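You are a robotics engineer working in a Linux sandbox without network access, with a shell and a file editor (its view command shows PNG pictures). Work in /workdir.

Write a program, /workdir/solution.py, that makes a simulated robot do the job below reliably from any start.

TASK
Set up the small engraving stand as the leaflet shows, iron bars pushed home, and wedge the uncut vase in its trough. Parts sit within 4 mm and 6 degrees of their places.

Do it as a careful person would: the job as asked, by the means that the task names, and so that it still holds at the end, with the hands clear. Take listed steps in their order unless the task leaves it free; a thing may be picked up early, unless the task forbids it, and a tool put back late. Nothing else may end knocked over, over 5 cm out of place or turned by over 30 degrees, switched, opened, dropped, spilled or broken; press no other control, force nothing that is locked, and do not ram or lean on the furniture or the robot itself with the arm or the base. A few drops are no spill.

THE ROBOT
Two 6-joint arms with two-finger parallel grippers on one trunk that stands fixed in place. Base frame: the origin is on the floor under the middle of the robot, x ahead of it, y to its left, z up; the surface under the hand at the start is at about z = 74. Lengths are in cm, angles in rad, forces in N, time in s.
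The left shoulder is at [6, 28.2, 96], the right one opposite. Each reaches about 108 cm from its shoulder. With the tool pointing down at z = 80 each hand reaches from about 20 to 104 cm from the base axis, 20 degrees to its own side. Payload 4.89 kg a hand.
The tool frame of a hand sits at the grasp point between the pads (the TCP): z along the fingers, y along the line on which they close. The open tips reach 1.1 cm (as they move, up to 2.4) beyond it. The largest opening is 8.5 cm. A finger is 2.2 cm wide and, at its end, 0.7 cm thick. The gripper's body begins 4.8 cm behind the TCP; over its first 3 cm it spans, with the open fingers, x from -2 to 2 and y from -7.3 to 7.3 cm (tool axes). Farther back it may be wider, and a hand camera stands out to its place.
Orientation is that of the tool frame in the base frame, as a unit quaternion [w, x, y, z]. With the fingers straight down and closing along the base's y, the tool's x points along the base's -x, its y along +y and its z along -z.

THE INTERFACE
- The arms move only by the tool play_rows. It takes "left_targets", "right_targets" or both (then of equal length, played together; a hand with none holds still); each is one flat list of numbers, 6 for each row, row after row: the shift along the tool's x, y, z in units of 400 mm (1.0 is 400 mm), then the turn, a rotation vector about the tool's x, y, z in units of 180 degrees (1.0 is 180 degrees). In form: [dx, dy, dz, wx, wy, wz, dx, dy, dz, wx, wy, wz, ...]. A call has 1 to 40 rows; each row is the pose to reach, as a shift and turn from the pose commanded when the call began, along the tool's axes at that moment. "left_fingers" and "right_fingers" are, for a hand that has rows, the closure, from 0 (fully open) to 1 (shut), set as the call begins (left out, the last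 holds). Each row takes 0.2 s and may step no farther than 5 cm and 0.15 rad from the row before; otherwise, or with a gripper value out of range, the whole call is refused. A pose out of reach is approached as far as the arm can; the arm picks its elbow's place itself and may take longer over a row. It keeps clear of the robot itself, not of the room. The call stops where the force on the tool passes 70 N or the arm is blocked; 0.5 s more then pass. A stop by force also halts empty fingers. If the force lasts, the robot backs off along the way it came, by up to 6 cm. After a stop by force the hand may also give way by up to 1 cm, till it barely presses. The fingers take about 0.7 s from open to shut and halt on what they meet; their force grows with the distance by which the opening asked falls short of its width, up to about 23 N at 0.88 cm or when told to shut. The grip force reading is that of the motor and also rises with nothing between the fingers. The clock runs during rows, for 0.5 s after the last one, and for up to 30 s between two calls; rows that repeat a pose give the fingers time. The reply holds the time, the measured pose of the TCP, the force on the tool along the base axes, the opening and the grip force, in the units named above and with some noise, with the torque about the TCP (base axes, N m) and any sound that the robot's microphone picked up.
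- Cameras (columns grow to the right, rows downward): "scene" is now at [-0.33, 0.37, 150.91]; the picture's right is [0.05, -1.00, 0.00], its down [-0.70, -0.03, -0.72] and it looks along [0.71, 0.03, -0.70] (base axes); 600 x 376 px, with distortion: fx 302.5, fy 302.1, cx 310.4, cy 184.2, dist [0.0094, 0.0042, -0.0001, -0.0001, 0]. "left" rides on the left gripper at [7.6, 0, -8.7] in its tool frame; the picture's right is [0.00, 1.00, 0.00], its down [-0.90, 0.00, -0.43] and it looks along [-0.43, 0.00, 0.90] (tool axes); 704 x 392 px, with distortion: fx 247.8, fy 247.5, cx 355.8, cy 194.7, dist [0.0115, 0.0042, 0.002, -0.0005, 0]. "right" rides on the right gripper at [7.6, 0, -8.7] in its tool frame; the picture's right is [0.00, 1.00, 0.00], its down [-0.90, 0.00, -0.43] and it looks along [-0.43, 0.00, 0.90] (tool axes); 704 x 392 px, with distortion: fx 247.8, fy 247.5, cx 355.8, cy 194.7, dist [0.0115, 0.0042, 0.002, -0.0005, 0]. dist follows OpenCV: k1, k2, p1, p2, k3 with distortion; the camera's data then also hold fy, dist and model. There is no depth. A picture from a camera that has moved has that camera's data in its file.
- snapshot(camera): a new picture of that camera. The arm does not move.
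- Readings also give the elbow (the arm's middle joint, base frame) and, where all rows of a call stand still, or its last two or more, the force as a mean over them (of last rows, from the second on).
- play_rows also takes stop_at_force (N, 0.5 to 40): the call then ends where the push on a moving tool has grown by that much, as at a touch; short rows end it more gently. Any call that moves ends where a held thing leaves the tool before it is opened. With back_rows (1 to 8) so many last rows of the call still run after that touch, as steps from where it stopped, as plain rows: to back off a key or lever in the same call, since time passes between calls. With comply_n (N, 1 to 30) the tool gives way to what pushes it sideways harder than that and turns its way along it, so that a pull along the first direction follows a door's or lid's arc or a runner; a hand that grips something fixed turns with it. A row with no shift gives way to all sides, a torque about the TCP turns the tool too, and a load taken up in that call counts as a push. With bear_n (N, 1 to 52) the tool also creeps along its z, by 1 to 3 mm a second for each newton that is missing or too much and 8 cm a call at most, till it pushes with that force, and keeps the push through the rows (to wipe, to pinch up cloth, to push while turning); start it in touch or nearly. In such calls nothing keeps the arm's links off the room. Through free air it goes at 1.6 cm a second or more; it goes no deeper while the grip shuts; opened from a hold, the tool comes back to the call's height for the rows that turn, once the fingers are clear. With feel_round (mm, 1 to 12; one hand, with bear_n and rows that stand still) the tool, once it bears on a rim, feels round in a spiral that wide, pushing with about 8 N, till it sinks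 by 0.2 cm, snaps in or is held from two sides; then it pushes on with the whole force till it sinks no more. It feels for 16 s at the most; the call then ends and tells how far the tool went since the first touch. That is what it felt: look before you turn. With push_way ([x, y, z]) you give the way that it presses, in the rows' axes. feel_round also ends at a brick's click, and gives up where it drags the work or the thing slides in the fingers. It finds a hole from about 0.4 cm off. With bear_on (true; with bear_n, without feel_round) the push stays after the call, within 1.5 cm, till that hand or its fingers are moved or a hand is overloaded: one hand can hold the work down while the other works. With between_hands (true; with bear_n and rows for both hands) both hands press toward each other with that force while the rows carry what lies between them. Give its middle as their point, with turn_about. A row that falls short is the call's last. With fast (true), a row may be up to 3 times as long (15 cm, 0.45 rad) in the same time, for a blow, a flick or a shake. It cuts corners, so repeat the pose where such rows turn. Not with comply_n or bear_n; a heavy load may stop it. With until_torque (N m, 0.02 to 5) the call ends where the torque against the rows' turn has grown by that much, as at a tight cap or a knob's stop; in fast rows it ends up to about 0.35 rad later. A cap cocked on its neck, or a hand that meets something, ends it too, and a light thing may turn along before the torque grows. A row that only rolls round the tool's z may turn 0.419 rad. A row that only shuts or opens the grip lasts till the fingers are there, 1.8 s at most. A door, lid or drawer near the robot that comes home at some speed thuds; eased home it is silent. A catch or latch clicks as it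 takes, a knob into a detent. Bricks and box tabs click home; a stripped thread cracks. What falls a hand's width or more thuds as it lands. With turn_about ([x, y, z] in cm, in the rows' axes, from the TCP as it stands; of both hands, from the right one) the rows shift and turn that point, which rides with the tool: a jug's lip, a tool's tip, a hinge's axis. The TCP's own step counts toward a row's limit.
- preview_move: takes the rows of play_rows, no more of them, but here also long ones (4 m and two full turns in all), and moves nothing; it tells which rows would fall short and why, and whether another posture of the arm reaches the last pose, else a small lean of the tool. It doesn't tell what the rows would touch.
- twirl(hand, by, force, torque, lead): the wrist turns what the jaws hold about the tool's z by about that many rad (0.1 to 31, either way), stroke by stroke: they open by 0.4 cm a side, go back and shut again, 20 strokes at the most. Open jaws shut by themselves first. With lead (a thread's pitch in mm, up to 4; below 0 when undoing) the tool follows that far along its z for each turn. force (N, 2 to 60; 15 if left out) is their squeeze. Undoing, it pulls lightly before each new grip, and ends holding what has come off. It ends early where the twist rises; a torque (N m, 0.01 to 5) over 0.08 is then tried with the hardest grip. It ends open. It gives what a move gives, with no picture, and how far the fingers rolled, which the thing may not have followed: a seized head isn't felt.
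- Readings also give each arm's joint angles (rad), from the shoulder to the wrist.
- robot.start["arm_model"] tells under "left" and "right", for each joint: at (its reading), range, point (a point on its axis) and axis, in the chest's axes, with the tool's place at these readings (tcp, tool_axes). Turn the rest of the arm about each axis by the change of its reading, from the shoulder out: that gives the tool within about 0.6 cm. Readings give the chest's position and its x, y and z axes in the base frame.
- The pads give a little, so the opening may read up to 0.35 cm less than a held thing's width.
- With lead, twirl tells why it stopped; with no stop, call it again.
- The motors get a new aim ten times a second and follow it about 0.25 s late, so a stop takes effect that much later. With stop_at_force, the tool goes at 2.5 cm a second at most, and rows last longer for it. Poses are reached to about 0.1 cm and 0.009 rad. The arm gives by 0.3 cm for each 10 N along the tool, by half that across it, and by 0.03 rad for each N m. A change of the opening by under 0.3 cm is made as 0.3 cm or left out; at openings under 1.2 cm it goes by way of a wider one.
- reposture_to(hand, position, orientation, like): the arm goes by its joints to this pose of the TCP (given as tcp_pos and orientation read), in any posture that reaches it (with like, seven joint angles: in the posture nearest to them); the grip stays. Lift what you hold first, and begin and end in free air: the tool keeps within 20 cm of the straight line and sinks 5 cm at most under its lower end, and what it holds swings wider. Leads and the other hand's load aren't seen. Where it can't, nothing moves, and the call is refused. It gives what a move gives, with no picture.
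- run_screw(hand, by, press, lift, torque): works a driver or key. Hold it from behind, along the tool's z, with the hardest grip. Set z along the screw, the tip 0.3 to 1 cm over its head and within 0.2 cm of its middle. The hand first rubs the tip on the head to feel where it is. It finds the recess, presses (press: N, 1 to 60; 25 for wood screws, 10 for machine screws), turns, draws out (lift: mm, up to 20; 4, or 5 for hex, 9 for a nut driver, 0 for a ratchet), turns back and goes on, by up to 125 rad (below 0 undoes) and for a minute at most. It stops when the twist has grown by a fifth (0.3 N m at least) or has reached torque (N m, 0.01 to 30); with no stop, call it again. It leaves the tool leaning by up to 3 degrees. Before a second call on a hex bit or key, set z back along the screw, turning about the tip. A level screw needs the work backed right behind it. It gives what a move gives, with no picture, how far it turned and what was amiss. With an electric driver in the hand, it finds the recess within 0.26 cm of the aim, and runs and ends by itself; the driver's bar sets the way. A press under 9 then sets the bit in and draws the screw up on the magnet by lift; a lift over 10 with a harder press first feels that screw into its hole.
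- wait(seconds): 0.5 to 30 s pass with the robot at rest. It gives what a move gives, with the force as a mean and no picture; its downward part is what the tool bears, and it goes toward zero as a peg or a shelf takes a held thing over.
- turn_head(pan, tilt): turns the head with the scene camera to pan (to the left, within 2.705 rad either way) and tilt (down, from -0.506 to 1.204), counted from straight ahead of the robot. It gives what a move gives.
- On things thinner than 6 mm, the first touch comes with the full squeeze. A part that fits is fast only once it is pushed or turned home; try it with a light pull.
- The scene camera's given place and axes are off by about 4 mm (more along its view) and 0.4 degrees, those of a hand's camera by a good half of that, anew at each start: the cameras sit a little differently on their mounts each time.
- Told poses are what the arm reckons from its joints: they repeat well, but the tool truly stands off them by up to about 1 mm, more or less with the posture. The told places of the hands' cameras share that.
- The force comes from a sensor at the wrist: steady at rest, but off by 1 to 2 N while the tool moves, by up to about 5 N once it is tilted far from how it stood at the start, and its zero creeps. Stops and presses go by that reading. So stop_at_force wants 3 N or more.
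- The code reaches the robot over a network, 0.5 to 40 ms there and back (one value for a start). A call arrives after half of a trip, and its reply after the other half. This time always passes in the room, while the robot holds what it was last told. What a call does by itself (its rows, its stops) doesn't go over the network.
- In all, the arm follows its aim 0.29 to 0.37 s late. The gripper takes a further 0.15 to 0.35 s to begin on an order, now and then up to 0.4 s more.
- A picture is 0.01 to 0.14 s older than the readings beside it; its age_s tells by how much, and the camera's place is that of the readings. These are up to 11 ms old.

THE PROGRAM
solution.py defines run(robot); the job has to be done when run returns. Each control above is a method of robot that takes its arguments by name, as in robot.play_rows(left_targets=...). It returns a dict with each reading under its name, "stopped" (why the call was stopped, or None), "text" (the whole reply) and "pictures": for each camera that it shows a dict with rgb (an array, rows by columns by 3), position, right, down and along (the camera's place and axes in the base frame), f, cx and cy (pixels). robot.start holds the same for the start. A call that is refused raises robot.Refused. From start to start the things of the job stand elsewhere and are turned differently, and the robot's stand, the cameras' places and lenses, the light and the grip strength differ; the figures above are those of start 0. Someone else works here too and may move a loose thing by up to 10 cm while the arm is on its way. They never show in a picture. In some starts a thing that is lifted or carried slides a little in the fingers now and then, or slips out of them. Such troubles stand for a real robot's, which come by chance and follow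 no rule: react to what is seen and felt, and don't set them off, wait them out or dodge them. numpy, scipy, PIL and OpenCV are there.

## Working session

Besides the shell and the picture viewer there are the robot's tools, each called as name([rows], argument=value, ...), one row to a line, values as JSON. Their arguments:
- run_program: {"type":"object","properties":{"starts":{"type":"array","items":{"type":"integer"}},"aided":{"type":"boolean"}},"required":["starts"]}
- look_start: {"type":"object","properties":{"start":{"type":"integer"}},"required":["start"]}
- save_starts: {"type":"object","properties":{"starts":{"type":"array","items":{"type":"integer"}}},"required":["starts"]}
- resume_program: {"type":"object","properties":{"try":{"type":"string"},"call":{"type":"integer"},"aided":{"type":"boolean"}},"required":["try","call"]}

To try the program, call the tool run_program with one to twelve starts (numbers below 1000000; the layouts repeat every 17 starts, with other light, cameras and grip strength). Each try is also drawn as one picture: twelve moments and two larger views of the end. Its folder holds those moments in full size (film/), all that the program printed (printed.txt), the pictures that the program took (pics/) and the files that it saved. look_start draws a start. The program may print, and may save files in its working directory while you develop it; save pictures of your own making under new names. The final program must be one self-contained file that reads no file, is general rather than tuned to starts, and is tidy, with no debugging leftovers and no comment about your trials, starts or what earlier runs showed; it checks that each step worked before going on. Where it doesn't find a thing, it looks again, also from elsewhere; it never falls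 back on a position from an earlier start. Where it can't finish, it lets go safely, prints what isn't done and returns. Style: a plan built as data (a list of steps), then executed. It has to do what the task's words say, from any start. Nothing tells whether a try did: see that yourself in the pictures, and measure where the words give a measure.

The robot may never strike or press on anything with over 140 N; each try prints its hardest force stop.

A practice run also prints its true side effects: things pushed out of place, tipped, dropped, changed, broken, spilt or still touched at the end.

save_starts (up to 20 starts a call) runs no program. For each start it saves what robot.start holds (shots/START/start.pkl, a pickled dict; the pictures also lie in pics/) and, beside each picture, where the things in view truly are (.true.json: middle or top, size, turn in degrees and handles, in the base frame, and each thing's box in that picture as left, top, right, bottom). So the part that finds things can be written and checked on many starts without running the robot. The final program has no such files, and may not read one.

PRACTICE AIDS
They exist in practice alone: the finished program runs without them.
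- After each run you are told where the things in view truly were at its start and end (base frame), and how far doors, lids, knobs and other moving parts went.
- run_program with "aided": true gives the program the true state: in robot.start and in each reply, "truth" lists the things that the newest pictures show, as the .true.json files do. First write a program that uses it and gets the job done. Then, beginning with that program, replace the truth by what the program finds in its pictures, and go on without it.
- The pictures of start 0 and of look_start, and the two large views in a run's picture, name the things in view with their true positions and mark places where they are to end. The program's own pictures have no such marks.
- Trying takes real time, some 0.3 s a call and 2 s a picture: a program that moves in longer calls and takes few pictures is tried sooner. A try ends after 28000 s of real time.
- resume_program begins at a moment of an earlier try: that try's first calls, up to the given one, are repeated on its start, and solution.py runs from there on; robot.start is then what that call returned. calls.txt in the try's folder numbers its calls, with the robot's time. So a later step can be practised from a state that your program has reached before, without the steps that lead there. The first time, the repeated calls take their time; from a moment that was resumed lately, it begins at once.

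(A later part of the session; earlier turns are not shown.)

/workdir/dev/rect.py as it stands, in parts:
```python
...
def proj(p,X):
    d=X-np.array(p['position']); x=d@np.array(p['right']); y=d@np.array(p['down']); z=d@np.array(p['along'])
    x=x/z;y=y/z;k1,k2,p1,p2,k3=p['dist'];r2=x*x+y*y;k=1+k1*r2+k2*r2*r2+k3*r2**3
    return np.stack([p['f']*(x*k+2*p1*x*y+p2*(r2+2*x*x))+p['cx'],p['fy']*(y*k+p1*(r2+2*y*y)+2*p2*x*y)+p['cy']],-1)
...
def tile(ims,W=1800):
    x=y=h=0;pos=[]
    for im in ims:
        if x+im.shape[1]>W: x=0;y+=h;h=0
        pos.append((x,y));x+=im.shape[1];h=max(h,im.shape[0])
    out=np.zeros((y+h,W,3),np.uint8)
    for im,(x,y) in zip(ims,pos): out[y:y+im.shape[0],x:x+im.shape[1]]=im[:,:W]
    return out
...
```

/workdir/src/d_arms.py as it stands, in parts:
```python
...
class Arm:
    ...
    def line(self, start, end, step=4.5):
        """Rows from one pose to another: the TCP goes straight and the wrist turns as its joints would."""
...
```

run_program(starts=[17,18,20,21,22,23,24,25,26,27,28,12], aided=true)

```text
start 17: the program ran to its end; ended at 73 s after 52 calls; force stops 0; side effects: none; picture: runs/012_start17/film.png
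truly, at the start (base frame, cm): stand leg middle [91.7, 11.6, 79.6], turned -1.0 degrees; stand leg middle [63.7, 12.0, 79.6], turned 122.0 degrees; stand leg middle [83.0, 19.3, 79.6], turned 101.0 degrees; stand leg middle [76.2, 23.0, 79.6], turned 86.0 degrees; cross bearer middle [63.5, 20.3, 76.7], turned -63.0 degrees; cross bearer middle [64.2, -10.6, 76.7], turned 56.0 degrees; trough plank middle [72.5, -26.1, 76.1], turned -4.0 degrees; iron bar middle [65.1, 41.5, 74.7], turned -72.0 degrees; iron bar middle [67.9, 31.4, 76.0], turned -90.0 degrees; cleat middle [90.7, 3.4, 77.3], turned 145.0 degrees; uncut vase middle [72.5, -34.5, 77.9], turned -90.0 degrees; wedge middle [91.0, -6.8, 75.4], turned 15.0 degrees
truly, at the end (base frame, cm): stand leg middle [91.7, 11.6, 79.6], turned -1.0 degrees; stand leg middle [63.7, 12.0, 79.6], turned 122.0 degrees; stand leg middle [83.0, 19.3, 79.6], turned 101.0 degrees; stand leg middle [76.2, 23.0, 79.6], turned 86.0 degrees; cross bearer middle [63.5, 20.3, 76.7], turned -63.0 degrees; cross bearer middle [64.2, -10.6, 76.7], turned 56.0 degrees; trough plank middle [72.5, -26.1, 76.1], turned -4.0 degrees; iron bar middle [65.1, 41.5, 74.7], turned -72.0 degrees; iron bar middle [67.9, 31.4, 76.0], turned -90.0 degrees; cleat middle [90.7, 3.4, 77.3], turned 145.0 degrees; uncut vase middle [72.5, -34.5, 77.9], turned -90.0 degrees; wedge middle [91.0, -6.8, 75.4], turned 15.0 degrees

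start 18: the program ran to its end; ended at 68 s after 52 calls; force stops 0; side effects: none; picture: runs/012_start18/film.png
truly, at the start (base frame, cm): stand leg middle [49.4, 28.2, 79.6], turned 132.0 degrees; stand leg middle [73.1, -24.5, 79.6], turned -50.0 degrees; stand leg middle [59.8, 27.0, 79.6], turned 157.0 degrees; stand leg middle [78.5, 24.3, 79.6], turned 23.0 degrees; cross bearer middle [75.3, -7.1, 76.7], turned -12.0 degrees; cross bearer middle [46.8, -24.1, 76.7], turned -53.0 degrees; trough plank middle [61.6, -41.5, 76.1], turned 0.0 degrees; iron bar middle [52.9, 21.6, 76.0], turned -90.0 degrees; iron bar middle [49.9, 11.4, 74.9], turned -39.0 degrees; cleat middle [50.4, -15.5, 77.3], turned 94.0 degrees; uncut vase middle [57.5, -49.5, 77.9], turned -90.0 degrees; wedge middle [51.9, -32.3, 75.4], turned -178.0 degrees; polished show vase middle [102.5, 46.0, 94.0], turned -90.0 degrees
truly, at the end (base frame, cm): stand leg middle [49.4, 28.2, 79.6], turned 132.0 degrees; stand leg middle [73.1, -24.5, 79.6], turned -50.0 degrees; stand leg middle [59.8, 27.0, 79.6], turned 157.0 degrees; stand leg middle [78.5, 24.3, 79.6], turned 23.0 degrees; cross bearer middle [75.3, -7.1, 76.7], turned -12.0 degrees; cross bearer middle [46.8, -24.1, 76.7], turned -53.0 degrees; trough plank middle [61.6, -41.5, 76.1], turned 0.0 degrees; iron bar middle [52.9, 21.6, 76.0], turned -90.0 degrees; iron bar middle [49.9, 11.4, 74.9], turned -39.0 degrees; cleat middle [50.4, -15.5, 77.3], turned 94.0 degrees; uncut vase middle [57.5, -49.5, 77.9], turned -90.0 degrees; wedge middle [51.9, -32.3, 75.4], turned -178.0 degrees

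start 20: the program ran to its end; ended at 72 s after 52 calls; force stops 0; side effects: none; picture: runs/012_start20/film.png
truly, at the start (base frame, cm): stand leg middle [53.8, 26.8, 79.6], turned -113.0 degrees; stand leg middle [84.2, 3.6, 79.6], turned -169.0 degrees; stand leg middle [62.1, 16.7, 80.1], turned -145.0 degrees; stand leg middle [73.0, 12.4, 79.6], turned -51.0 degrees; cross bearer middle [58.1, -33.0, 76.7], turned 103.0 degrees; cross bearer middle [86.2, -22.1, 76.7], turned 3.0 degrees; trough plank middle [70.3, -45.1, 76.1], turned -2.0 degrees; iron bar middle [67.3, 27.8, 74.7], turned -133.0 degrees; iron bar middle [59.8, 8.0, 75.2], turned 115.0 degrees; cleat middle [77.6, -29.0, 77.3], turned -93.0 degrees; uncut vase middle [67.5, -54.5, 77.9], turned -90.0 degrees; wedge middle [88.1, -37.9, 75.4], turned -15.0 degrees
truly, at the end (base frame, cm): stand leg middle [53.8, 26.8, 79.6], turned -113.0 degrees; stand leg middle [84.2, 3.6, 79.6], turned -169.0 degrees; stand leg middle [62.1, 16.7, 80.1], turned -145.0 degrees; stand leg middle [73.0, 12.4, 79.6], turned -51.0 degrees; cross bearer middle [58.1, -33.0, 76.7], turned 103.0 degrees; cross bearer middle [86.2, -22.1, 76.7], turned 3.0 degrees; trough plank middle [70.3, -45.1, 76.1], turned -2.0 degrees; iron bar middle [67.3, 27.8, 74.7], turned -133.0 degrees; iron bar middle [59.8, 8.0, 75.2], turned 115.0 degrees; cleat middle [77.6, -29.0, 77.3], turned -93.0 degrees; uncut vase middle [67.5, -54.5, 77.9], turned -90.0 degrees; wedge middle [88.1, -37.9, 75.4], turned -15.0 degrees

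start 21: the program ran to its end; ended at 75 s after 52 calls; force stops 0; side effects: none; picture: runs/012_start21/film.png
truly, at the start (base frame, cm): stand leg middle [47.9, 15.2, 79.6], turned 179.0 degrees; stand leg middle [73.5, 18.4, 79.6], turned -56.0 degrees; stand leg middle [58.9, 52.5, 79.6], turned 13.0 degrees; stand leg middle [54.2, 35.7, 80.1], turned 48.0 degrees; cross bearer middle [75.2, -2.5, 76.7], turned -36.0 degrees; cross bearer middle [48.5, -0.4, 76.7], turned -4.0 degrees; trough plank middle [65.7, -24.1, 76.1], turned 9.0 degrees; iron bar middle [42.6, 8.5, 74.7], turned 174.0 degrees; iron bar middle [42.6, 37.7, 74.7], turned 16.0 degrees; cleat middle [51.2, -45.3, 77.3], turned 40.0 degrees; uncut vase middle [57.5, -34.5, 77.9], turned -90.0 degrees; wedge middle [44.2, -20.0, 75.4], turned -63.0 degrees; leaflet middle [95.3, 5.2, 87.3], turned -91.0 degrees
truly, at the end (base frame, cm): stand leg middle [47.9, 15.2, 79.6], turned 179.0 degrees; stand leg middle [73.5, 18.4, 79.6], turned -56.0 degrees; stand leg middle [58.9, 52.5, 79.6], turned 13.0 degrees; stand leg middle [54.2, 35.7, 80.1], turned 48.0 degrees; cross bearer middle [75.2, -2.5, 76.7], turned -36.0 degrees; cross bearer middle [48.5, -0.4, 76.7], turned -4.0 degrees; trough plank middle [65.7, -24.1, 76.1], turned 9.0 degrees; iron bar middle [42.6, 8.5, 74.7], turned 174.0 degrees; iron bar middle [42.6, 37.7, 74.7], turned 16.0 degrees; cleat middle [51.2, -45.3, 77.3], turned 40.0 degrees; uncut vase middle [57.5, -34.5, 77.9], turned -90.0 degrees; wedge middle [44.2, -20.0, 75.4], turned -63.0 degrees

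start 22: the program ran to its end; ended at 73 s after 52 calls; force stops 0; side effects: none; picture: runs/012_start22/film.png
truly, at the start (base frame, cm): stand leg middle [49.9, 18.3, 79.6], turned 133.0 degrees; stand leg middle [81.2, 34.2, 75.4], turned 173.0 degrees; stand leg middle [56.3, 20.4, 79.6], turned 85.0 degrees; stand leg middle [60.5, 31.7, 80.1], turned -164.0 degrees; cross bearer middle [51.7, 5.0, 76.7], turned -54.0 degrees; cross bearer middle [51.4, -19.1, 76.7], turned 122.0 degrees; trough plank middle [62.7, -30.3, 76.1], turned 0.0 degrees; iron bar middle [54.2, 41.4, 74.7], turned 62.0 degrees; iron bar middle [62.6, 15.8, 74.7], turned -90.0 degrees; cleat middle [80.8, -18.7, 75.2], turned 159.0 degrees; uncut vase middle [62.5, -39.5, 77.9], turned -90.0 degrees; wedge middle [76.5, -14.5, 75.4], turned -171.0 degrees
truly, at the end (base frame, cm): stand leg middle [49.9, 18.3, 79.6], turned 133.0 degrees; stand leg middle [81.2, 34.2, 75.4], turned 173.0 degrees; stand leg middle [56.3, 20.4, 79.6], turned 85.0 degrees; stand leg middle [60.5, 31.7, 80.1], turned -164.0 degrees; cross bearer middle [51.7, 5.0, 76.7], turned -54.0 degrees; cross bearer middle [51.4, -19.1, 76.7], turned 122.0 degrees; trough plank middle [62.7, -30.3, 76.1], turned 0.0 degrees; iron bar middle [54.2, 41.4, 74.7], turned 62.0 degrees; iron bar middle [62.6, 15.8, 74.7], turned -90.0 degrees; cleat middle [80.8, -18.7, 75.2], turned 159.0 degrees; uncut vase middle [62.5, -39.5, 77.9], turned -90.0 degrees; wedge middle [76.5, -14.5, 75.4], turned -171.0 degrees

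start 23: the program ran to its end; ended at 76 s after 52 calls; force stops 0; side effects: none; picture: runs/012_start23/film.png
truly, at the start (base frame, cm): stand leg middle [95.0, 23.9, 79.6], turned 168.0 degrees; stand leg middle [89.2, 31.0, 79.6], turned -70.0 degrees; stand leg middle [84.8, -11.8, 79.6], turned 106.0 degrees; stand leg middle [76.6, 8.6, 78.0], turned 90.0 degrees; cross bearer middle [54.1, 4.4, 76.7], turned -4.0 degrees; cross bearer middle [55.1, -11.0, 76.7], turned -19.0 degrees; trough plank middle [82.7, -34.5, 76.1], turned -5.0 degrees; iron bar middle [83.5, 16.4, 74.7], turned -178.0 degrees; iron bar middle [62.2, 16.2, 74.7], turned -73.0 degrees; cleat middle [55.9, -29.3, 77.3], turned -168.0 degrees; uncut vase middle [67.5, -44.5, 77.9], turned -90.0 degrees; wedge middle [60.4, -22.4, 75.4], turned -14.0 degrees
truly, at the end (base frame, cm): stand leg middle [95.0, 23.9, 79.6], turned 168.0 degrees; stand leg middle [89.2, 31.0, 79.6], turned -70.0 degrees; stand leg middle [84.8, -11.8, 79.6], turned 106.0 degrees; stand leg middle [76.6, 8.6, 78.0], turned 90.0 degrees; cross bearer middle [54.1, 4.4, 76.7], turned -4.0 degrees; cross bearer middle [55.1, -11.0, 76.7], turned -19.0 degrees; trough plank middle [82.7, -34.5, 76.1], turned -5.0 degrees; iron bar middle [83.5, 16.4, 74.7], turned -178.0 degrees; iron bar middle [62.2, 16.2, 74.7], turned -73.0 degrees; cleat middle [55.9, -29.3, 77.3], turned -168.0 degrees; uncut vase middle [67.5, -44.5, 77.9], turned -90.0 degrees; wedge middle [60.4, -22.4, 75.4], turned -14.0 degrees

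start 24: the program ran to its end; ended at 75 s after 52 calls; force stops 0; side effects: none; picture: runs/012_start24/film.png
truly, at the start (base frame, cm): stand leg middle [83.0, 37.0, 79.6], turned 15.0 degrees; stand leg middle [70.0, -5.8, 79.6], turned -91.0 degrees; stand leg middle [57.7, 41.8, 79.6], turned 113.0 degrees; stand leg middle [74.9, 28.0, 79.6], turned -177.0 degrees; cross bearer middle [46.2, 5.9, 76.7], turned 146.0 degrees; cross bearer middle [47.1, -9.3, 76.7], turned 178.0 degrees; trough plank middle [59.8, -31.3, 76.1], turned 2.0 degrees; iron bar middle [46.8, 37.8, 74.9], turned -135.0 degrees; iron bar middle [52.8, 26.4, 76.0], turned -90.0 degrees; cleat middle [54.4, -18.6, 77.3], turned -51.0 degrees; uncut vase middle [57.5, -39.5, 77.9], turned -90.0 degrees; wedge middle [74.9, 8.6, 75.4], turned 138.0 degrees; polished show vase middle [102.5, 56.0, 94.0], turned -90.0 degrees; leaflet middle [92.2, -7.6, 87.3], turned -91.0 degrees
truly, at the end (base frame, cm): stand leg middle [83.0, 37.0, 79.6], turned 15.0 degrees; stand leg middle [70.0, -5.8, 79.6], turned -91.0 degrees; stand leg middle [57.7, 41.8, 79.6], turned 113.0 degrees; stand leg middle [74.9, 28.0, 79.6], turned -177.0 degrees; cross bearer middle [46.2, 5.9, 76.7], turned 146.0 degrees; cross bearer middle [47.1, -9.3, 76.7], turned 178.0 degrees; trough plank middle [59.8, -31.3, 76.1], turned 2.0 degrees; iron bar middle [46.8, 37.8, 74.9], turned -135.0 degrees; iron bar middle [52.8, 26.4, 76.0], turned -90.0 degrees; cleat middle [54.4, -18.6, 77.3], turned -51.0 degrees; uncut vase middle [57.5, -39.5, 77.9], turned -90.0 degrees; wedge middle [74.9, 8.6, 75.4], turned 138.0 degrees

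start 25: the program ran to its end; ended at 71 s after 52 calls; force stops 0; side effects: none; picture: runs/012_start25/film.png
truly, at the start (base frame, cm): stand leg middle [61.2, 32.3, 79.6], turned -6.0 degrees; stand leg middle [53.0, -7.8, 79.6], turned 0.0 degrees; stand leg middle [86.5, -11.1, 79.6], turned -116.0 degrees; stand leg middle [85.2, 31.9, 79.6], turned 158.0 degrees; cross bearer middle [58.8, -7.6, 76.7], turned -6.0 degrees; cross bearer middle [59.4, -26.6, 76.7], turned 31.0 degrees; trough plank middle [71.9, -39.1, 76.1], turned -3.0 degrees; iron bar middle [62.9, 21.6, 76.0], turned -90.0 degrees; iron bar middle [65.1, 11.3, 74.7], turned -88.0 degrees; cleat middle [76.6, -25.9, 77.3], turned 43.0 degrees; uncut vase middle [67.5, -49.5, 77.9], turned -90.0 degrees; wedge middle [83.6, -22.3, 75.4], turned -88.0 degrees; leaflet middle [100.8, -12.8, 87.3], turned -90.0 degrees
truly, at the end (base frame, cm): stand leg middle [61.2, 32.3, 79.6], turned -6.0 degrees; stand leg middle [53.0, -7.8, 79.6], turned 0.0 degrees; stand leg middle [86.5, -11.1, 79.6], turned -116.0 degrees; stand leg middle [85.2, 31.9, 79.6], turned 158.0 degrees; cross bearer middle [58.8, -7.6, 76.7], turned -6.0 degrees; cross bearer middle [59.4, -26.6, 76.7], turned 31.0 degrees; trough plank middle [71.9, -39.1, 76.1], turned -3.0 degrees; iron bar middle [62.9, 21.6, 76.0], turned -90.0 degrees; iron bar middle [65.1, 11.3, 74.7], turned -88.0 degrees; cleat middle [76.6, -25.9, 77.3], turned 43.0 degrees; uncut vase middle [67.5, -49.5, 77.9], turned -90.0 degrees; wedge middle [83.6, -22.3, 75.4], turned -88.0 degrees

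start 26: the program ran to its end; ended at 75 s after 52 calls; force stops 0; side effects: none; picture: runs/012_start26/film.png
truly, at the start (base frame, cm): stand leg middle [75.5, 26.3, 76.7], turned -180.0 degrees; stand leg middle [58.9, 23.7, 79.6], turned -62.0 degrees; stand leg middle [90.8, 7.7, 79.6], turned 161.0 degrees; stand leg middle [71.1, 15.0, 79.6], turned 75.0 degrees; cross bearer middle [63.1, 10.6, 76.7], turned 31.0 degrees; cross bearer middle [68.7, -21.9, 76.7], turned -154.0 degrees; trough plank middle [82.1, -32.6, 76.1], turned 1.0 degrees; iron bar middle [60.1, -7.1, 74.7], turned 174.0 degrees; iron bar middle [87.3, 23.3, 74.7], turned -169.0 degrees; cleat middle [90.3, 1.1, 77.3], turned 108.0 degrees; uncut vase middle [72.5, -44.5, 77.9], turned -90.0 degrees; wedge middle [90.2, -6.7, 75.4], turned 18.0 degrees
truly, at the end (base frame, cm): stand leg middle [75.5, 26.3, 76.7], turned -180.0 degrees; stand leg middle [58.9, 23.7, 79.6], turned -62.0 degrees; stand leg middle [90.8, 7.7, 79.6], turned 161.0 degrees; stand leg middle [71.1, 15.0, 79.6], turned 75.0 degrees; cross bearer middle [63.1, 10.6, 76.7], turned 31.0 degrees; cross bearer middle [68.7, -21.9, 76.7], turned -154.0 degrees; trough plank middle [82.1, -32.6, 76.1], turned 1.0 degrees; iron bar middle [60.1, -7.1, 74.7], turned 174.0 degrees; iron bar middle [87.3, 23.3, 74.7], turned -169.0 degrees; cleat middle [90.3, 1.1, 77.3], turned 108.0 degrees; uncut vase middle [72.5, -44.5, 77.9], turned -90.0 degrees; wedge middle [90.2, -6.7, 75.4], turned 18.0 degrees

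start 27: the program ran to its end; ended at 74 s after 52 calls; force stops 0; side effects: none; picture: runs/012_start27/film.png
truly, at the start (base frame, cm): stand leg middle [82.2, 39.9, 79.6], turned 106.0 degrees; stand leg middle [58.2, 13.4, 79.6], turned -48.0 degrees; stand leg middle [59.8, 19.9, 79.6], turned 100.0 degrees; stand leg middle [67.1, 24.8, 79.6], turned 120.0 degrees; cross bearer middle [85.8, 8.8, 76.7], turned -178.0 degrees; cross bearer middle [56.8, -5.6, 76.7], turned 128.0 degrees; trough plank middle [68.4, -26.7, 76.1], turned -2.0 degrees; iron bar middle [52.5, 36.6, 74.7], turned 178.0 degrees; iron bar middle [67.6, 47.5, 74.7], turned -90.0 degrees; cleat middle [56.9, -14.1, 77.3], turned 71.0 degrees; uncut vase middle [67.5, -34.5, 77.9], turned -90.0 degrees; wedge middle [87.0, -2.0, 75.4], turned 124.0 degrees
truly, at the end (base frame, cm): stand leg middle [82.2, 39.9, 79.6], turned 106.0 degrees; stand leg middle [58.2, 13.4, 79.6], turned -48.0 degrees; stand leg middle [59.8, 19.9, 79.6], turned 100.0 degrees; stand leg middle [67.1, 24.8, 79.6], turned 120.0 degrees; cross bearer middle [85.8, 8.8, 76.7], turned -178.0 degrees; cross bearer middle [56.8, -5.6, 76.7], turned 128.0 degrees; trough plank middle [68.4, -26.7, 76.1], turned -2.0 degrees; iron bar middle [52.5, 36.6, 74.7], turned 178.0 degrees; iron bar middle [67.6, 47.5, 74.7], turned -90.0 degrees; cleat middle [56.9, -14.1, 77.3], turned 71.0 degrees; uncut vase middle [67.5, -34.5, 77.9], turned -90.0 degrees; wedge middle [87.0, -2.0, 75.4], turned 124.0 degrees

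start 28: the program ran to its end; ended at 79 s after 52 calls; force stops 0; side effects: none; picture: runs/012_start28/film.png
truly, at the start (base frame, cm): stand leg middle [56.1, 11.8, 79.6], turned 99.0 degrees; stand leg middle [59.1, 26.6, 80.1], turned -138.0 degrees; stand leg middle [71.9, 9.0, 77.9], turned 90.0 degrees; stand leg middle [57.2, 21.1, 80.1], turned 43.0 degrees; cross bearer middle [79.8, 18.4, 76.7], turned -16.0 degrees; cross bearer middle [49.5, -0.1, 76.7], turned 172.0 degrees; trough plank middle [69.5, -33.4, 76.1], turned -174.0 degrees; iron bar middle [67.7, 39.9, 74.7], turned -43.0 degrees; iron bar middle [56.2, -4.5, 74.7], turned -176.0 degrees; cleat middle [52.8, -22.7, 77.3], turned 85.0 degrees; uncut vase middle [62.5, -44.5, 77.9], turned -90.0 degrees; wedge middle [80.6, -22.1, 75.4], turned 88.0 degrees; leaflet middle [97.0, 3.3, 87.3], turned -86.0 degrees
truly, at the end (base frame, cm): stand leg middle [56.1, 11.8, 79.6], turned 99.0 degrees; stand leg middle [59.1, 26.6, 80.1], turned -138.0 degrees; stand leg middle [71.9, 9.0, 77.9], turned 90.0 degrees; stand leg middle [57.2, 21.1, 80.1], turned 43.0 degrees; cross bearer middle [79.8, 18.4, 76.7], turned -16.0 degrees; cross bearer middle [49.5, -0.1, 76.7], turned 172.0 degrees; trough plank middle [69.5, -33.4, 76.1], turned -174.0 degrees; iron bar middle [67.7, 39.9, 74.7], turned -43.0 degrees; iron bar middle [56.2, -4.5, 74.7], turned -176.0 degrees; cleat middle [52.8, -22.7, 77.3], turned 85.0 degrees; uncut vase middle [62.5, -44.5, 77.9], turned -90.0 degrees; wedge middle [80.6, -22.1, 75.4], turned 88.0 degrees

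start 12: the program ran to its end; ended at 80 s after 52 calls; force stops 0; side effects: none; picture: runs/012_start12/film.png
truly, at the start (base frame, cm): stand leg middle [88.0, 25.5, 79.6], turned -172.0 degrees; stand leg middle [85.9, -1.7, 79.6], turned 47.0 degrees; stand leg middle [93.2, -0.9, 79.6], turned 165.0 degrees; stand leg middle [61.3, 22.2, 79.6], turned -158.0 degrees; cross bearer middle [64.2, 5.5, 76.7], turned 178.0 degrees; cross bearer middle [63.0, -14.9, 76.7], turned 74.0 degrees; trough plank middle [73.6, -29.8, 76.1], turned 7.0 degrees; iron bar middle [66.3, 38.1, 74.9], turned -138.0 degrees; iron bar middle [70.6, 16.8, 74.7], turned 92.0 degrees; cleat middle [57.5, -0.8, 77.3], turned -151.0 degrees; uncut vase middle [72.5, -39.5, 77.9], turned -90.0 degrees; wedge middle [91.8, -12.0, 75.4], turned -48.0 degrees
truly, at the end (base frame, cm): stand leg middle [88.0, 25.5, 79.6], turned -172.0 degrees; stand leg middle [85.9, -1.7, 79.6], turned 47.0 degrees; stand leg middle [93.2, -0.9, 79.6], turned 165.0 degrees; stand leg middle [61.3, 22.2, 79.6], turned -158.0 degrees; cross bearer middle [64.2, 5.5, 76.7], turned 178.0 degrees; cross bearer middle [63.0, -14.9, 76.7], turned 74.0 degrees; trough plank middle [73.6, -29.8, 76.1], turned 7.0 degrees; iron bar middle [66.3, 38.1, 74.9], turned -138.0 degrees; iron bar middle [70.6, 16.8, 74.7], turned 92.0 degrees; cleat middle [57.5, -0.8, 77.3], turned -151.0 degrees; uncut vase middle [72.5, -39.5, 77.9], turned -90.0 degrees; wedge middle [91.8, -12.0, 75.4], turned -48.0 degrees
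```

run_program(starts=[13,14,15,16], aided=true)

```text
start 13: the program ran to its end; ended at 74 s after 52 calls; force stops 0; side effects: none; picture: runs/013_start13/film.png
truly, at the start (base frame, cm): stand leg middle [81.0, 10.2, 79.6], turned -166.0 degrees; stand leg middle [75.7, 8.1, 79.6], turned -154.0 degrees; stand leg middle [79.2, 40.8, 79.6], turned -53.0 degrees; stand leg middle [82.0, 31.9, 79.6], turned -31.0 degrees; cross bearer middle [53.6, 8.7, 76.7], turned -174.0 degrees; cross bearer middle [51.3, -9.6, 76.7], turned -7.0 degrees; trough plank middle [67.4, -24.4, 76.1], turned -6.0 degrees; iron bar middle [55.6, 25.6, 74.7], turned 105.0 degrees; iron bar middle [60.7, 46.1, 74.7], turned -43.0 degrees; cleat middle [85.1, -2.0, 77.3], turned 158.0 degrees; uncut vase middle [62.5, -34.5, 77.9], turned -90.0 degrees; wedge middle [61.2, -9.6, 75.4], turned 101.0 degrees
truly, at the end (base frame, cm): stand leg middle [81.0, 10.2, 79.6], turned -166.0 degrees; stand leg middle [75.7, 8.1, 79.6], turned -154.0 degrees; stand leg middle [79.2, 40.8, 79.6], turned -53.0 degrees; stand leg middle [82.0, 31.9, 79.6], turned -31.0 degrees; cross bearer middle [53.6, 8.7, 76.7], turned -174.0 degrees; cross bearer middle [51.3, -9.6, 76.7], turned -7.0 degrees; trough plank middle [67.4, -24.4, 76.1], turned -6.0 degrees; iron bar middle [55.6, 25.6, 74.7], turned 105.0 degrees; iron bar middle [60.7, 46.1, 74.7], turned -43.0 degrees; cleat middle [85.1, -2.0, 77.3], turned 158.0 degrees; uncut vase middle [62.5, -34.5, 77.9], turned -90.0 degrees; wedge middle [61.2, -9.6, 75.4], turned 101.0 degrees

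start 14: the program ran to its end; ended at 70 s after 52 calls; force stops 0; side effects: none; picture: runs/013_start14/film.png
truly, at the start (base frame, cm): stand leg middle [74.9, 17.2, 79.6], turned 46.0 degrees; stand leg middle [74.6, 23.5, 79.6], turned -172.0 degrees; stand leg middle [55.7, 15.1, 75.4], turned -6.0 degrees; stand leg middle [38.6, -8.3, 79.6], turned 15.0 degrees; cross bearer middle [44.5, -9.7, 76.7], turned -9.0 degrees; cross bearer middle [40.9, -23.0, 76.7], turned 87.0 degrees; trough plank middle [63.6, -42.5, 76.1], turned 0.0 degrees; iron bar middle [49.3, 21.5, 74.7], turned -76.0 degrees; iron bar middle [48.0, 3.6, 74.7], turned -97.0 degrees; cleat middle [39.8, -35.1, 77.3], turned -142.0 degrees; uncut vase middle [52.5, -54.5, 77.9], turned -90.0 degrees; wedge middle [45.9, -31.0, 75.4], turned -85.0 degrees; leaflet middle [82.6, -9.4, 87.3], turned -104.0 degrees
truly, at the end (base frame, cm): stand leg middle [74.9, 17.2, 79.6], turned 46.0 degrees; stand leg middle [74.6, 23.5, 79.6], turned -172.0 degrees; stand leg middle [55.7, 15.1, 75.4], turned -6.0 degrees; stand leg middle [38.6, -8.3, 79.6], turned 15.0 degrees; cross bearer middle [44.5, -9.7, 76.7], turned -9.0 degrees; cross bearer middle [40.9, -23.0, 76.7], turned 87.0 degrees; trough plank middle [63.6, -42.5, 76.1], turned 0.0 degrees; iron bar middle [49.3, 21.5, 74.7], turned -76.0 degrees; iron bar middle [48.0, 3.6, 74.7], turned -97.0 degrees; cleat middle [39.8, -35.1, 77.3], turned -142.0 degrees; uncut vase middle [52.5, -54.5, 77.9], turned -90.0 degrees; wedge middle [45.9, -31.0, 75.4], turned -85.0 degrees

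start 15: the program ran to its end; ended at 78 s after 52 calls; force stops 0; side effects: none; picture: runs/013_start15/film.png
truly, at the start (base frame, cm): stand leg middle [50.8, 23.3, 79.6], turned 48.0 degrees; stand leg middle [74.3, 12.2, 79.6], turned 0.0 degrees; stand leg middle [57.4, 45.4, 79.6], turned 47.0 degrees; stand leg middle [72.7, 50.3, 79.6], turned 17.0 degrees; cross bearer middle [47.0, 3.6, 76.7], turned 30.0 degrees; cross bearer middle [53.8, -12.4, 76.7], turned 10.0 degrees; trough plank middle [58.9, -24.5, 76.1], turned -1.0 degrees; iron bar middle [52.9, 36.6, 76.0], turned -90.0 degrees; iron bar middle [52.9, 31.4, 76.0], turned -90.0 degrees; cleat middle [74.4, 1.1, 77.3], turned 174.0 degrees; uncut vase middle [57.5, -34.5, 77.9], turned -90.0 degrees; wedge middle [45.2, -11.5, 75.4], turned -131.0 degrees
truly, at the end (base frame, cm): stand leg middle [50.8, 23.3, 79.6], turned 48.0 degrees; stand leg middle [74.3, 12.2, 79.6], turned 0.0 degrees; stand leg middle [57.4, 45.4, 79.6], turned 47.0 degrees; stand leg middle [72.7, 50.3, 79.6], turned 17.0 degrees; cross bearer middle [47.0, 3.6, 76.7], turned 30.0 degrees; cross bearer middle [53.8, -12.4, 76.7], turned 10.0 degrees; trough plank middle [58.9, -24.5, 76.1], turned -1.0 degrees; iron bar middle [52.9, 36.6, 76.0], turned -90.0 degrees; iron bar middle [52.9, 31.4, 76.0], turned -90.0 degrees; cleat middle [74.4, 1.1, 77.3], turned 174.0 degrees; uncut vase middle [57.5, -34.5, 77.9], turned -90.0 degrees; wedge middle [45.2, -11.5, 75.4], turned -131.0 degrees

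start 16: the program ran to its end; ended at 76 s after 52 calls; force stops 0; side effects: none; picture: runs/013_start16/film.png
truly, at the start (base frame, cm): stand leg middle [65.9, 17.4, 79.6], turned -133.0 degrees; stand leg middle [83.0, -12.3, 79.6], turned 53.0 degrees; stand leg middle [80.1, 38.8, 79.6], turned 102.0 degrees; stand leg middle [65.4, 50.0, 79.6], turned -25.0 degrees; cross bearer middle [50.1, 10.4, 76.7], turned 12.0 degrees; cross bearer middle [51.4, -8.7, 76.7], turned 27.0 degrees; trough plank middle [62.1, -27.8, 76.1], turned 5.0 degrees; iron bar middle [54.8, 34.8, 74.7], turned -90.0 degrees; iron bar middle [60.3, 23.0, 74.9], turned 9.0 degrees; cleat middle [76.4, 18.0, 76.4], turned -10.0 degrees; uncut vase middle [62.5, -39.5, 77.9], turned -90.0 degrees; wedge middle [82.4, 6.1, 75.4], turned 38.0 degrees; polished show vase middle [107.5, 56.0, 94.0], turned -90.0 degrees
truly, at the end (base frame, cm): stand leg middle [65.9, 17.4, 79.6], turned -133.0 degrees; stand leg middle [83.0, -12.3, 79.6], turned 53.0 degrees; stand leg middle [80.1, 38.8, 79.6], turned 102.0 degrees; stand leg middle [65.4, 50.0, 79.6], turned -25.0 degrees; cross bearer middle [50.1, 10.4, 76.7], turned 12.0 degrees; cross bearer middle [51.4, -8.7, 76.7], turned 27.0 degrees; trough plank middle [62.1, -27.8, 76.1], turned 5.0 degrees; iron bar middle [54.8, 34.8, 74.7], turned -90.0 degrees; iron bar middle [60.3, 23.0, 74.9], turned 9.0 degrees; cleat middle [76.4, 18.0, 76.4], turned -10.0 degrees; uncut vase middle [62.5, -39.5, 77.9], turned -90.0 degrees; wedge middle [82.4, 6.1, 75.4], turned 38.0 degrees
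```

```bash
cd /workdir; cat runs/01[123]*/printed.txt | sort | uniq -c
```

```text
(no output)
```

```bash
cd /workdir
cat > dev/data.py <<'E'
import pickle,glob,re,numpy as np
from scipy.spatial.transform import Rotation
RUNS={int(re.search(r'start(\d+)',r).group(1))%17:r for r in glob.glob('/workdir/runs/01[123]_start*')}
SHORT={'stand leg':'leg','cross bearer':'bearer','trough plank':'plank','iron bar':'bar','cleat':'cleat','uncut vase':'vase','wedge':'wedge','leaflet':'leaflet','polished show vase':'show'}
def load(l):
    P=pickle.load(open(RUNS[l]+'/pics.pkl','rb')); T=[]
    for p in P:
        for t in p[2] or []:
            if not any(t['name']==u['name'] and np.linalg.norm(np.subtract(t['centre'],u['centre']))<0.5 for u in T): T.append(t)
    for t in T: t['kind']=SHORT.get(t['name'],t['name'])
    C=np.array([t['centre'] for t in T if t['kind']=='vase'][0])+[4,39.5,0]; C[2]=74
    return P,T,C
E
cat > /tmp/t.py <<'E'
import sys;sys.path.insert(0,'dev')
from data import *;from rect import *
ims=[];names=set()
for l in range(17):
    P,T,C=load(l); names|={t['name'] for t in T}
    for y in (0,-21):
        p=min([p for p in P[4:]],key=lambda p:np.linalg.norm(p[1]['position']-C-[-20,y,40])+(100 if y==0 and p[0]=='left' and l%2 else 0))[1]
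        if y==0 and l<12: ims.append(p['rgb'][::-1,::-1,::-1][60:270,130:580])
cv2.imwrite('pics/a.png',np.vstack([np.hstack(ims[i:i+4]) for i in range(0,12,4)])); print(names)
P,T,C=load(14)
print([t for t in T if t['kind'] in('leaflet','show')])
ims=[p[1]['rgb'][::-1,::-1,::-1] for p in P[4:]]; ims=[cv2.resize(i,(600,334),interpolation=cv2.INTER_AREA) for i in ims]
cv2.imwrite('pics/b.png',np.vstack([np.hstack(ims[i:i+3]) for i in range(0,15,3)]))
E
python3 /tmp/t.py
```

```text
{'trough plank', 'cross bearer', 'leaflet', 'cleat', 'wedge', 'uncut vase', 'stand leg', 'iron bar', 'polished show vase'}
[{'name': 'leaflet', 'centre': [82.6, -9.4, 87.3], 'size': [42.0, 19.3, 26.5], 'yaw': -104.0, 'tilt': 0, 'foot_top_z': [74.0, 100.5], 'kind': 'leaflet'}, {'name': 'polished show vase', 'centre': [97.5, 41.0, 94.0], 'size': [9.8, 9.8, 40.1], 'yaw': -90.0, 'tilt': 0, 'foot_top_z': [74.0, 114.1], 'kind': 'show'}]
```

View /workdir/pics/a.png

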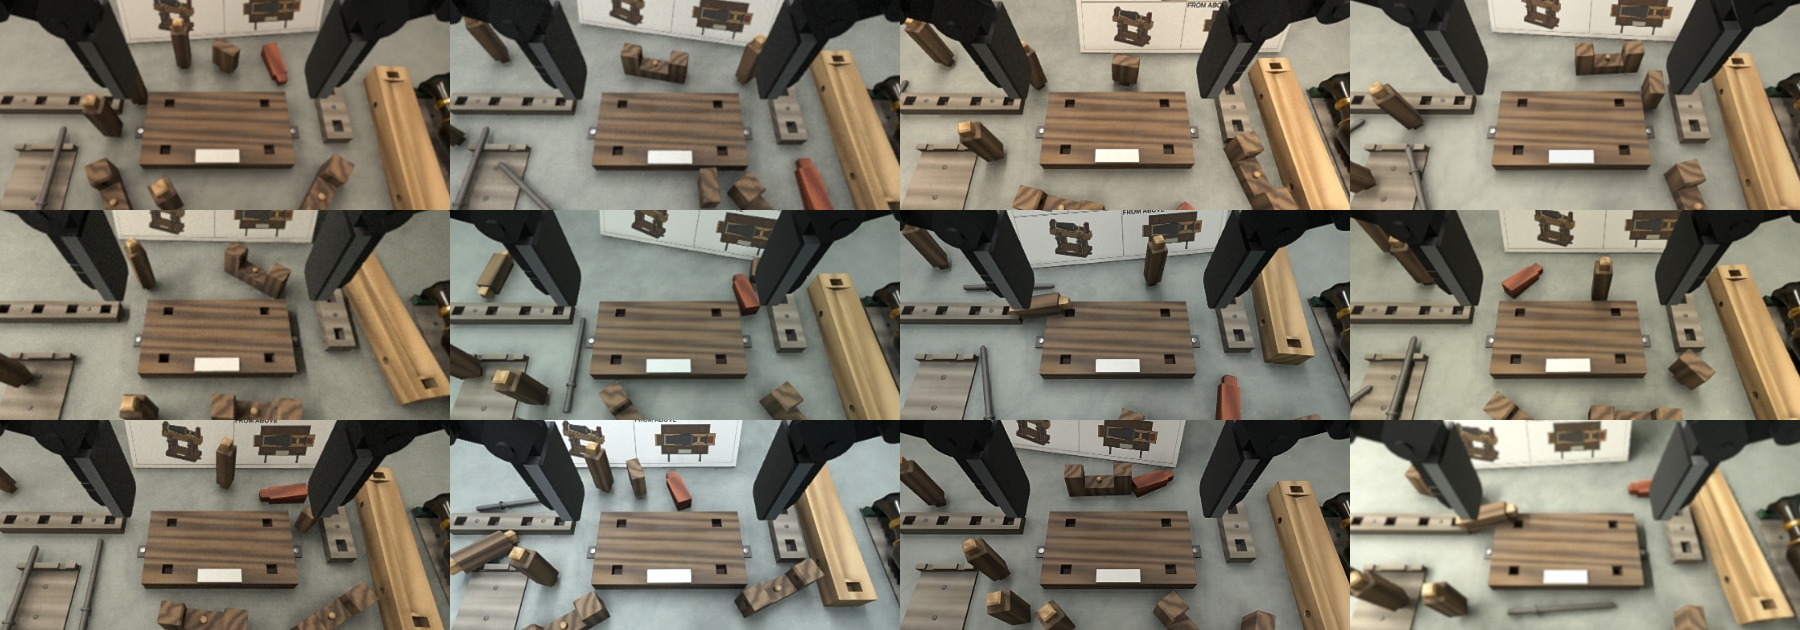

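View /workdir/pics/b.png

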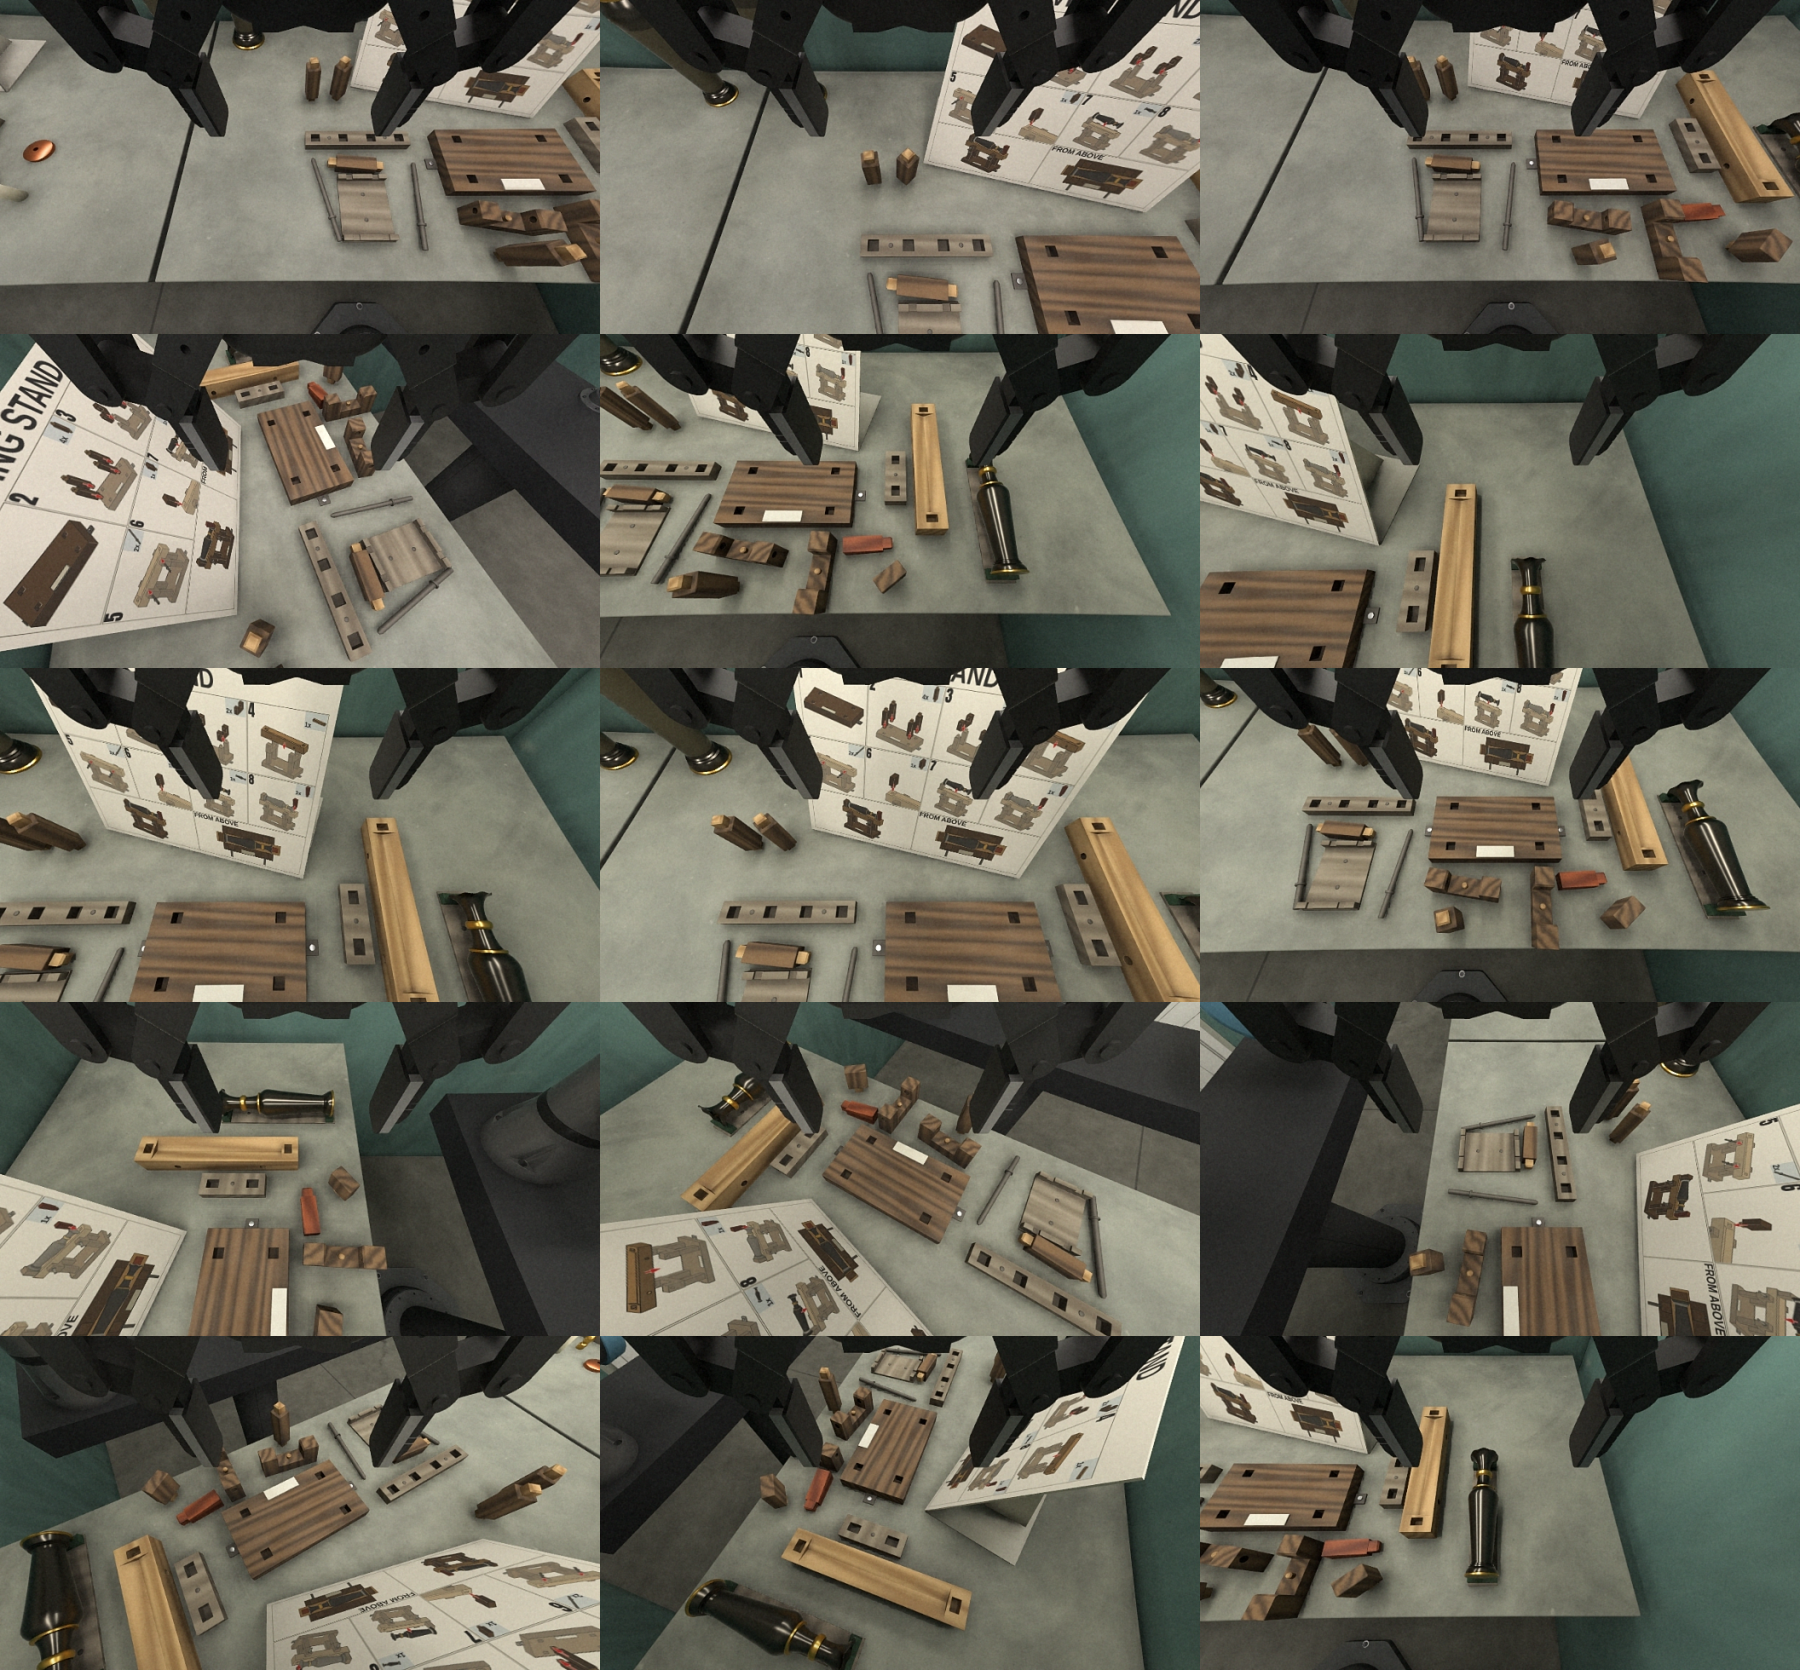

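```bash
cd /workdir; cat > /tmp/t.py <<'E'
import sys;sys.path.insert(0,'dev')
from data import *;from rect import *
# median ortho images of the static things over all layouts
def ortho(z,xr,yr,res):
    out=[]
    a=np.arange(xr[1],xr[0],-1/res);b=np.arange(yr[1],yr[0],-1/res)
    for l in range(17):
        P,T,C=load(l); c=C+[np.mean(xr),np.mean(yr),0]
        Xw=np.stack(np.broadcast_arrays(C[0]+a[:,None],C[1]+b[None,:],74+z),-1).astype(float)
        for p in sorted(P[4:],key=lambda p:np.linalg.norm((p[1]['position']-c)[:2]))[:3]:
            p=p[1];m=proj(p,Xw).astype(np.float32); im=cv2.remap(p['rgb'][:,:,::-1],m[...,0],m[...,1],1).astype(np.float32)
            im*=130/np.median(p['rgb'][:200].reshape(-1,3),0)[::-1]
            im[(m[...,1]>235)|(m[...,1]<1)]=np.nan; out.append(im)
    im=np.nan_to_num(np.nanmedian(out,0)).clip(0,255).astype(np.uint8); ov=im.copy()
    for k in range(int(xr[0])+1,int(xr[1])):
        y=int((xr[1]-k)*res); cv2.line(ov,(0,y),(im.shape[1],y),(255,255,0),1)
        if k%2==0:
            for i in (im,ov): cv2.putText(i,str(k),(2,y-1),0,.4,(0,0,255))
    for k in range(int(yr[0])+1,int(yr[1])):
        x=int((yr[1]-k)*res); cv2.line(ov,(x,0),(x,im.shape[0]),(255,255,0),1)
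        if k%2==0:
            for i in (im,ov): cv2.putText(i,str(k),(x+1,10),0,.4,(0,0,255))
    return cv2.addWeighted(im,.8,ov,.2,0)
cv2.imwrite('pics/a.png',tile([ortho(2.0,(-20,10),(11,42),22),ortho(2.0,(-20,10),(-48,-11),22)],1500))
E
python3 /tmp/t.py 2>/dev/null && echo ok
```

```text
ok
```

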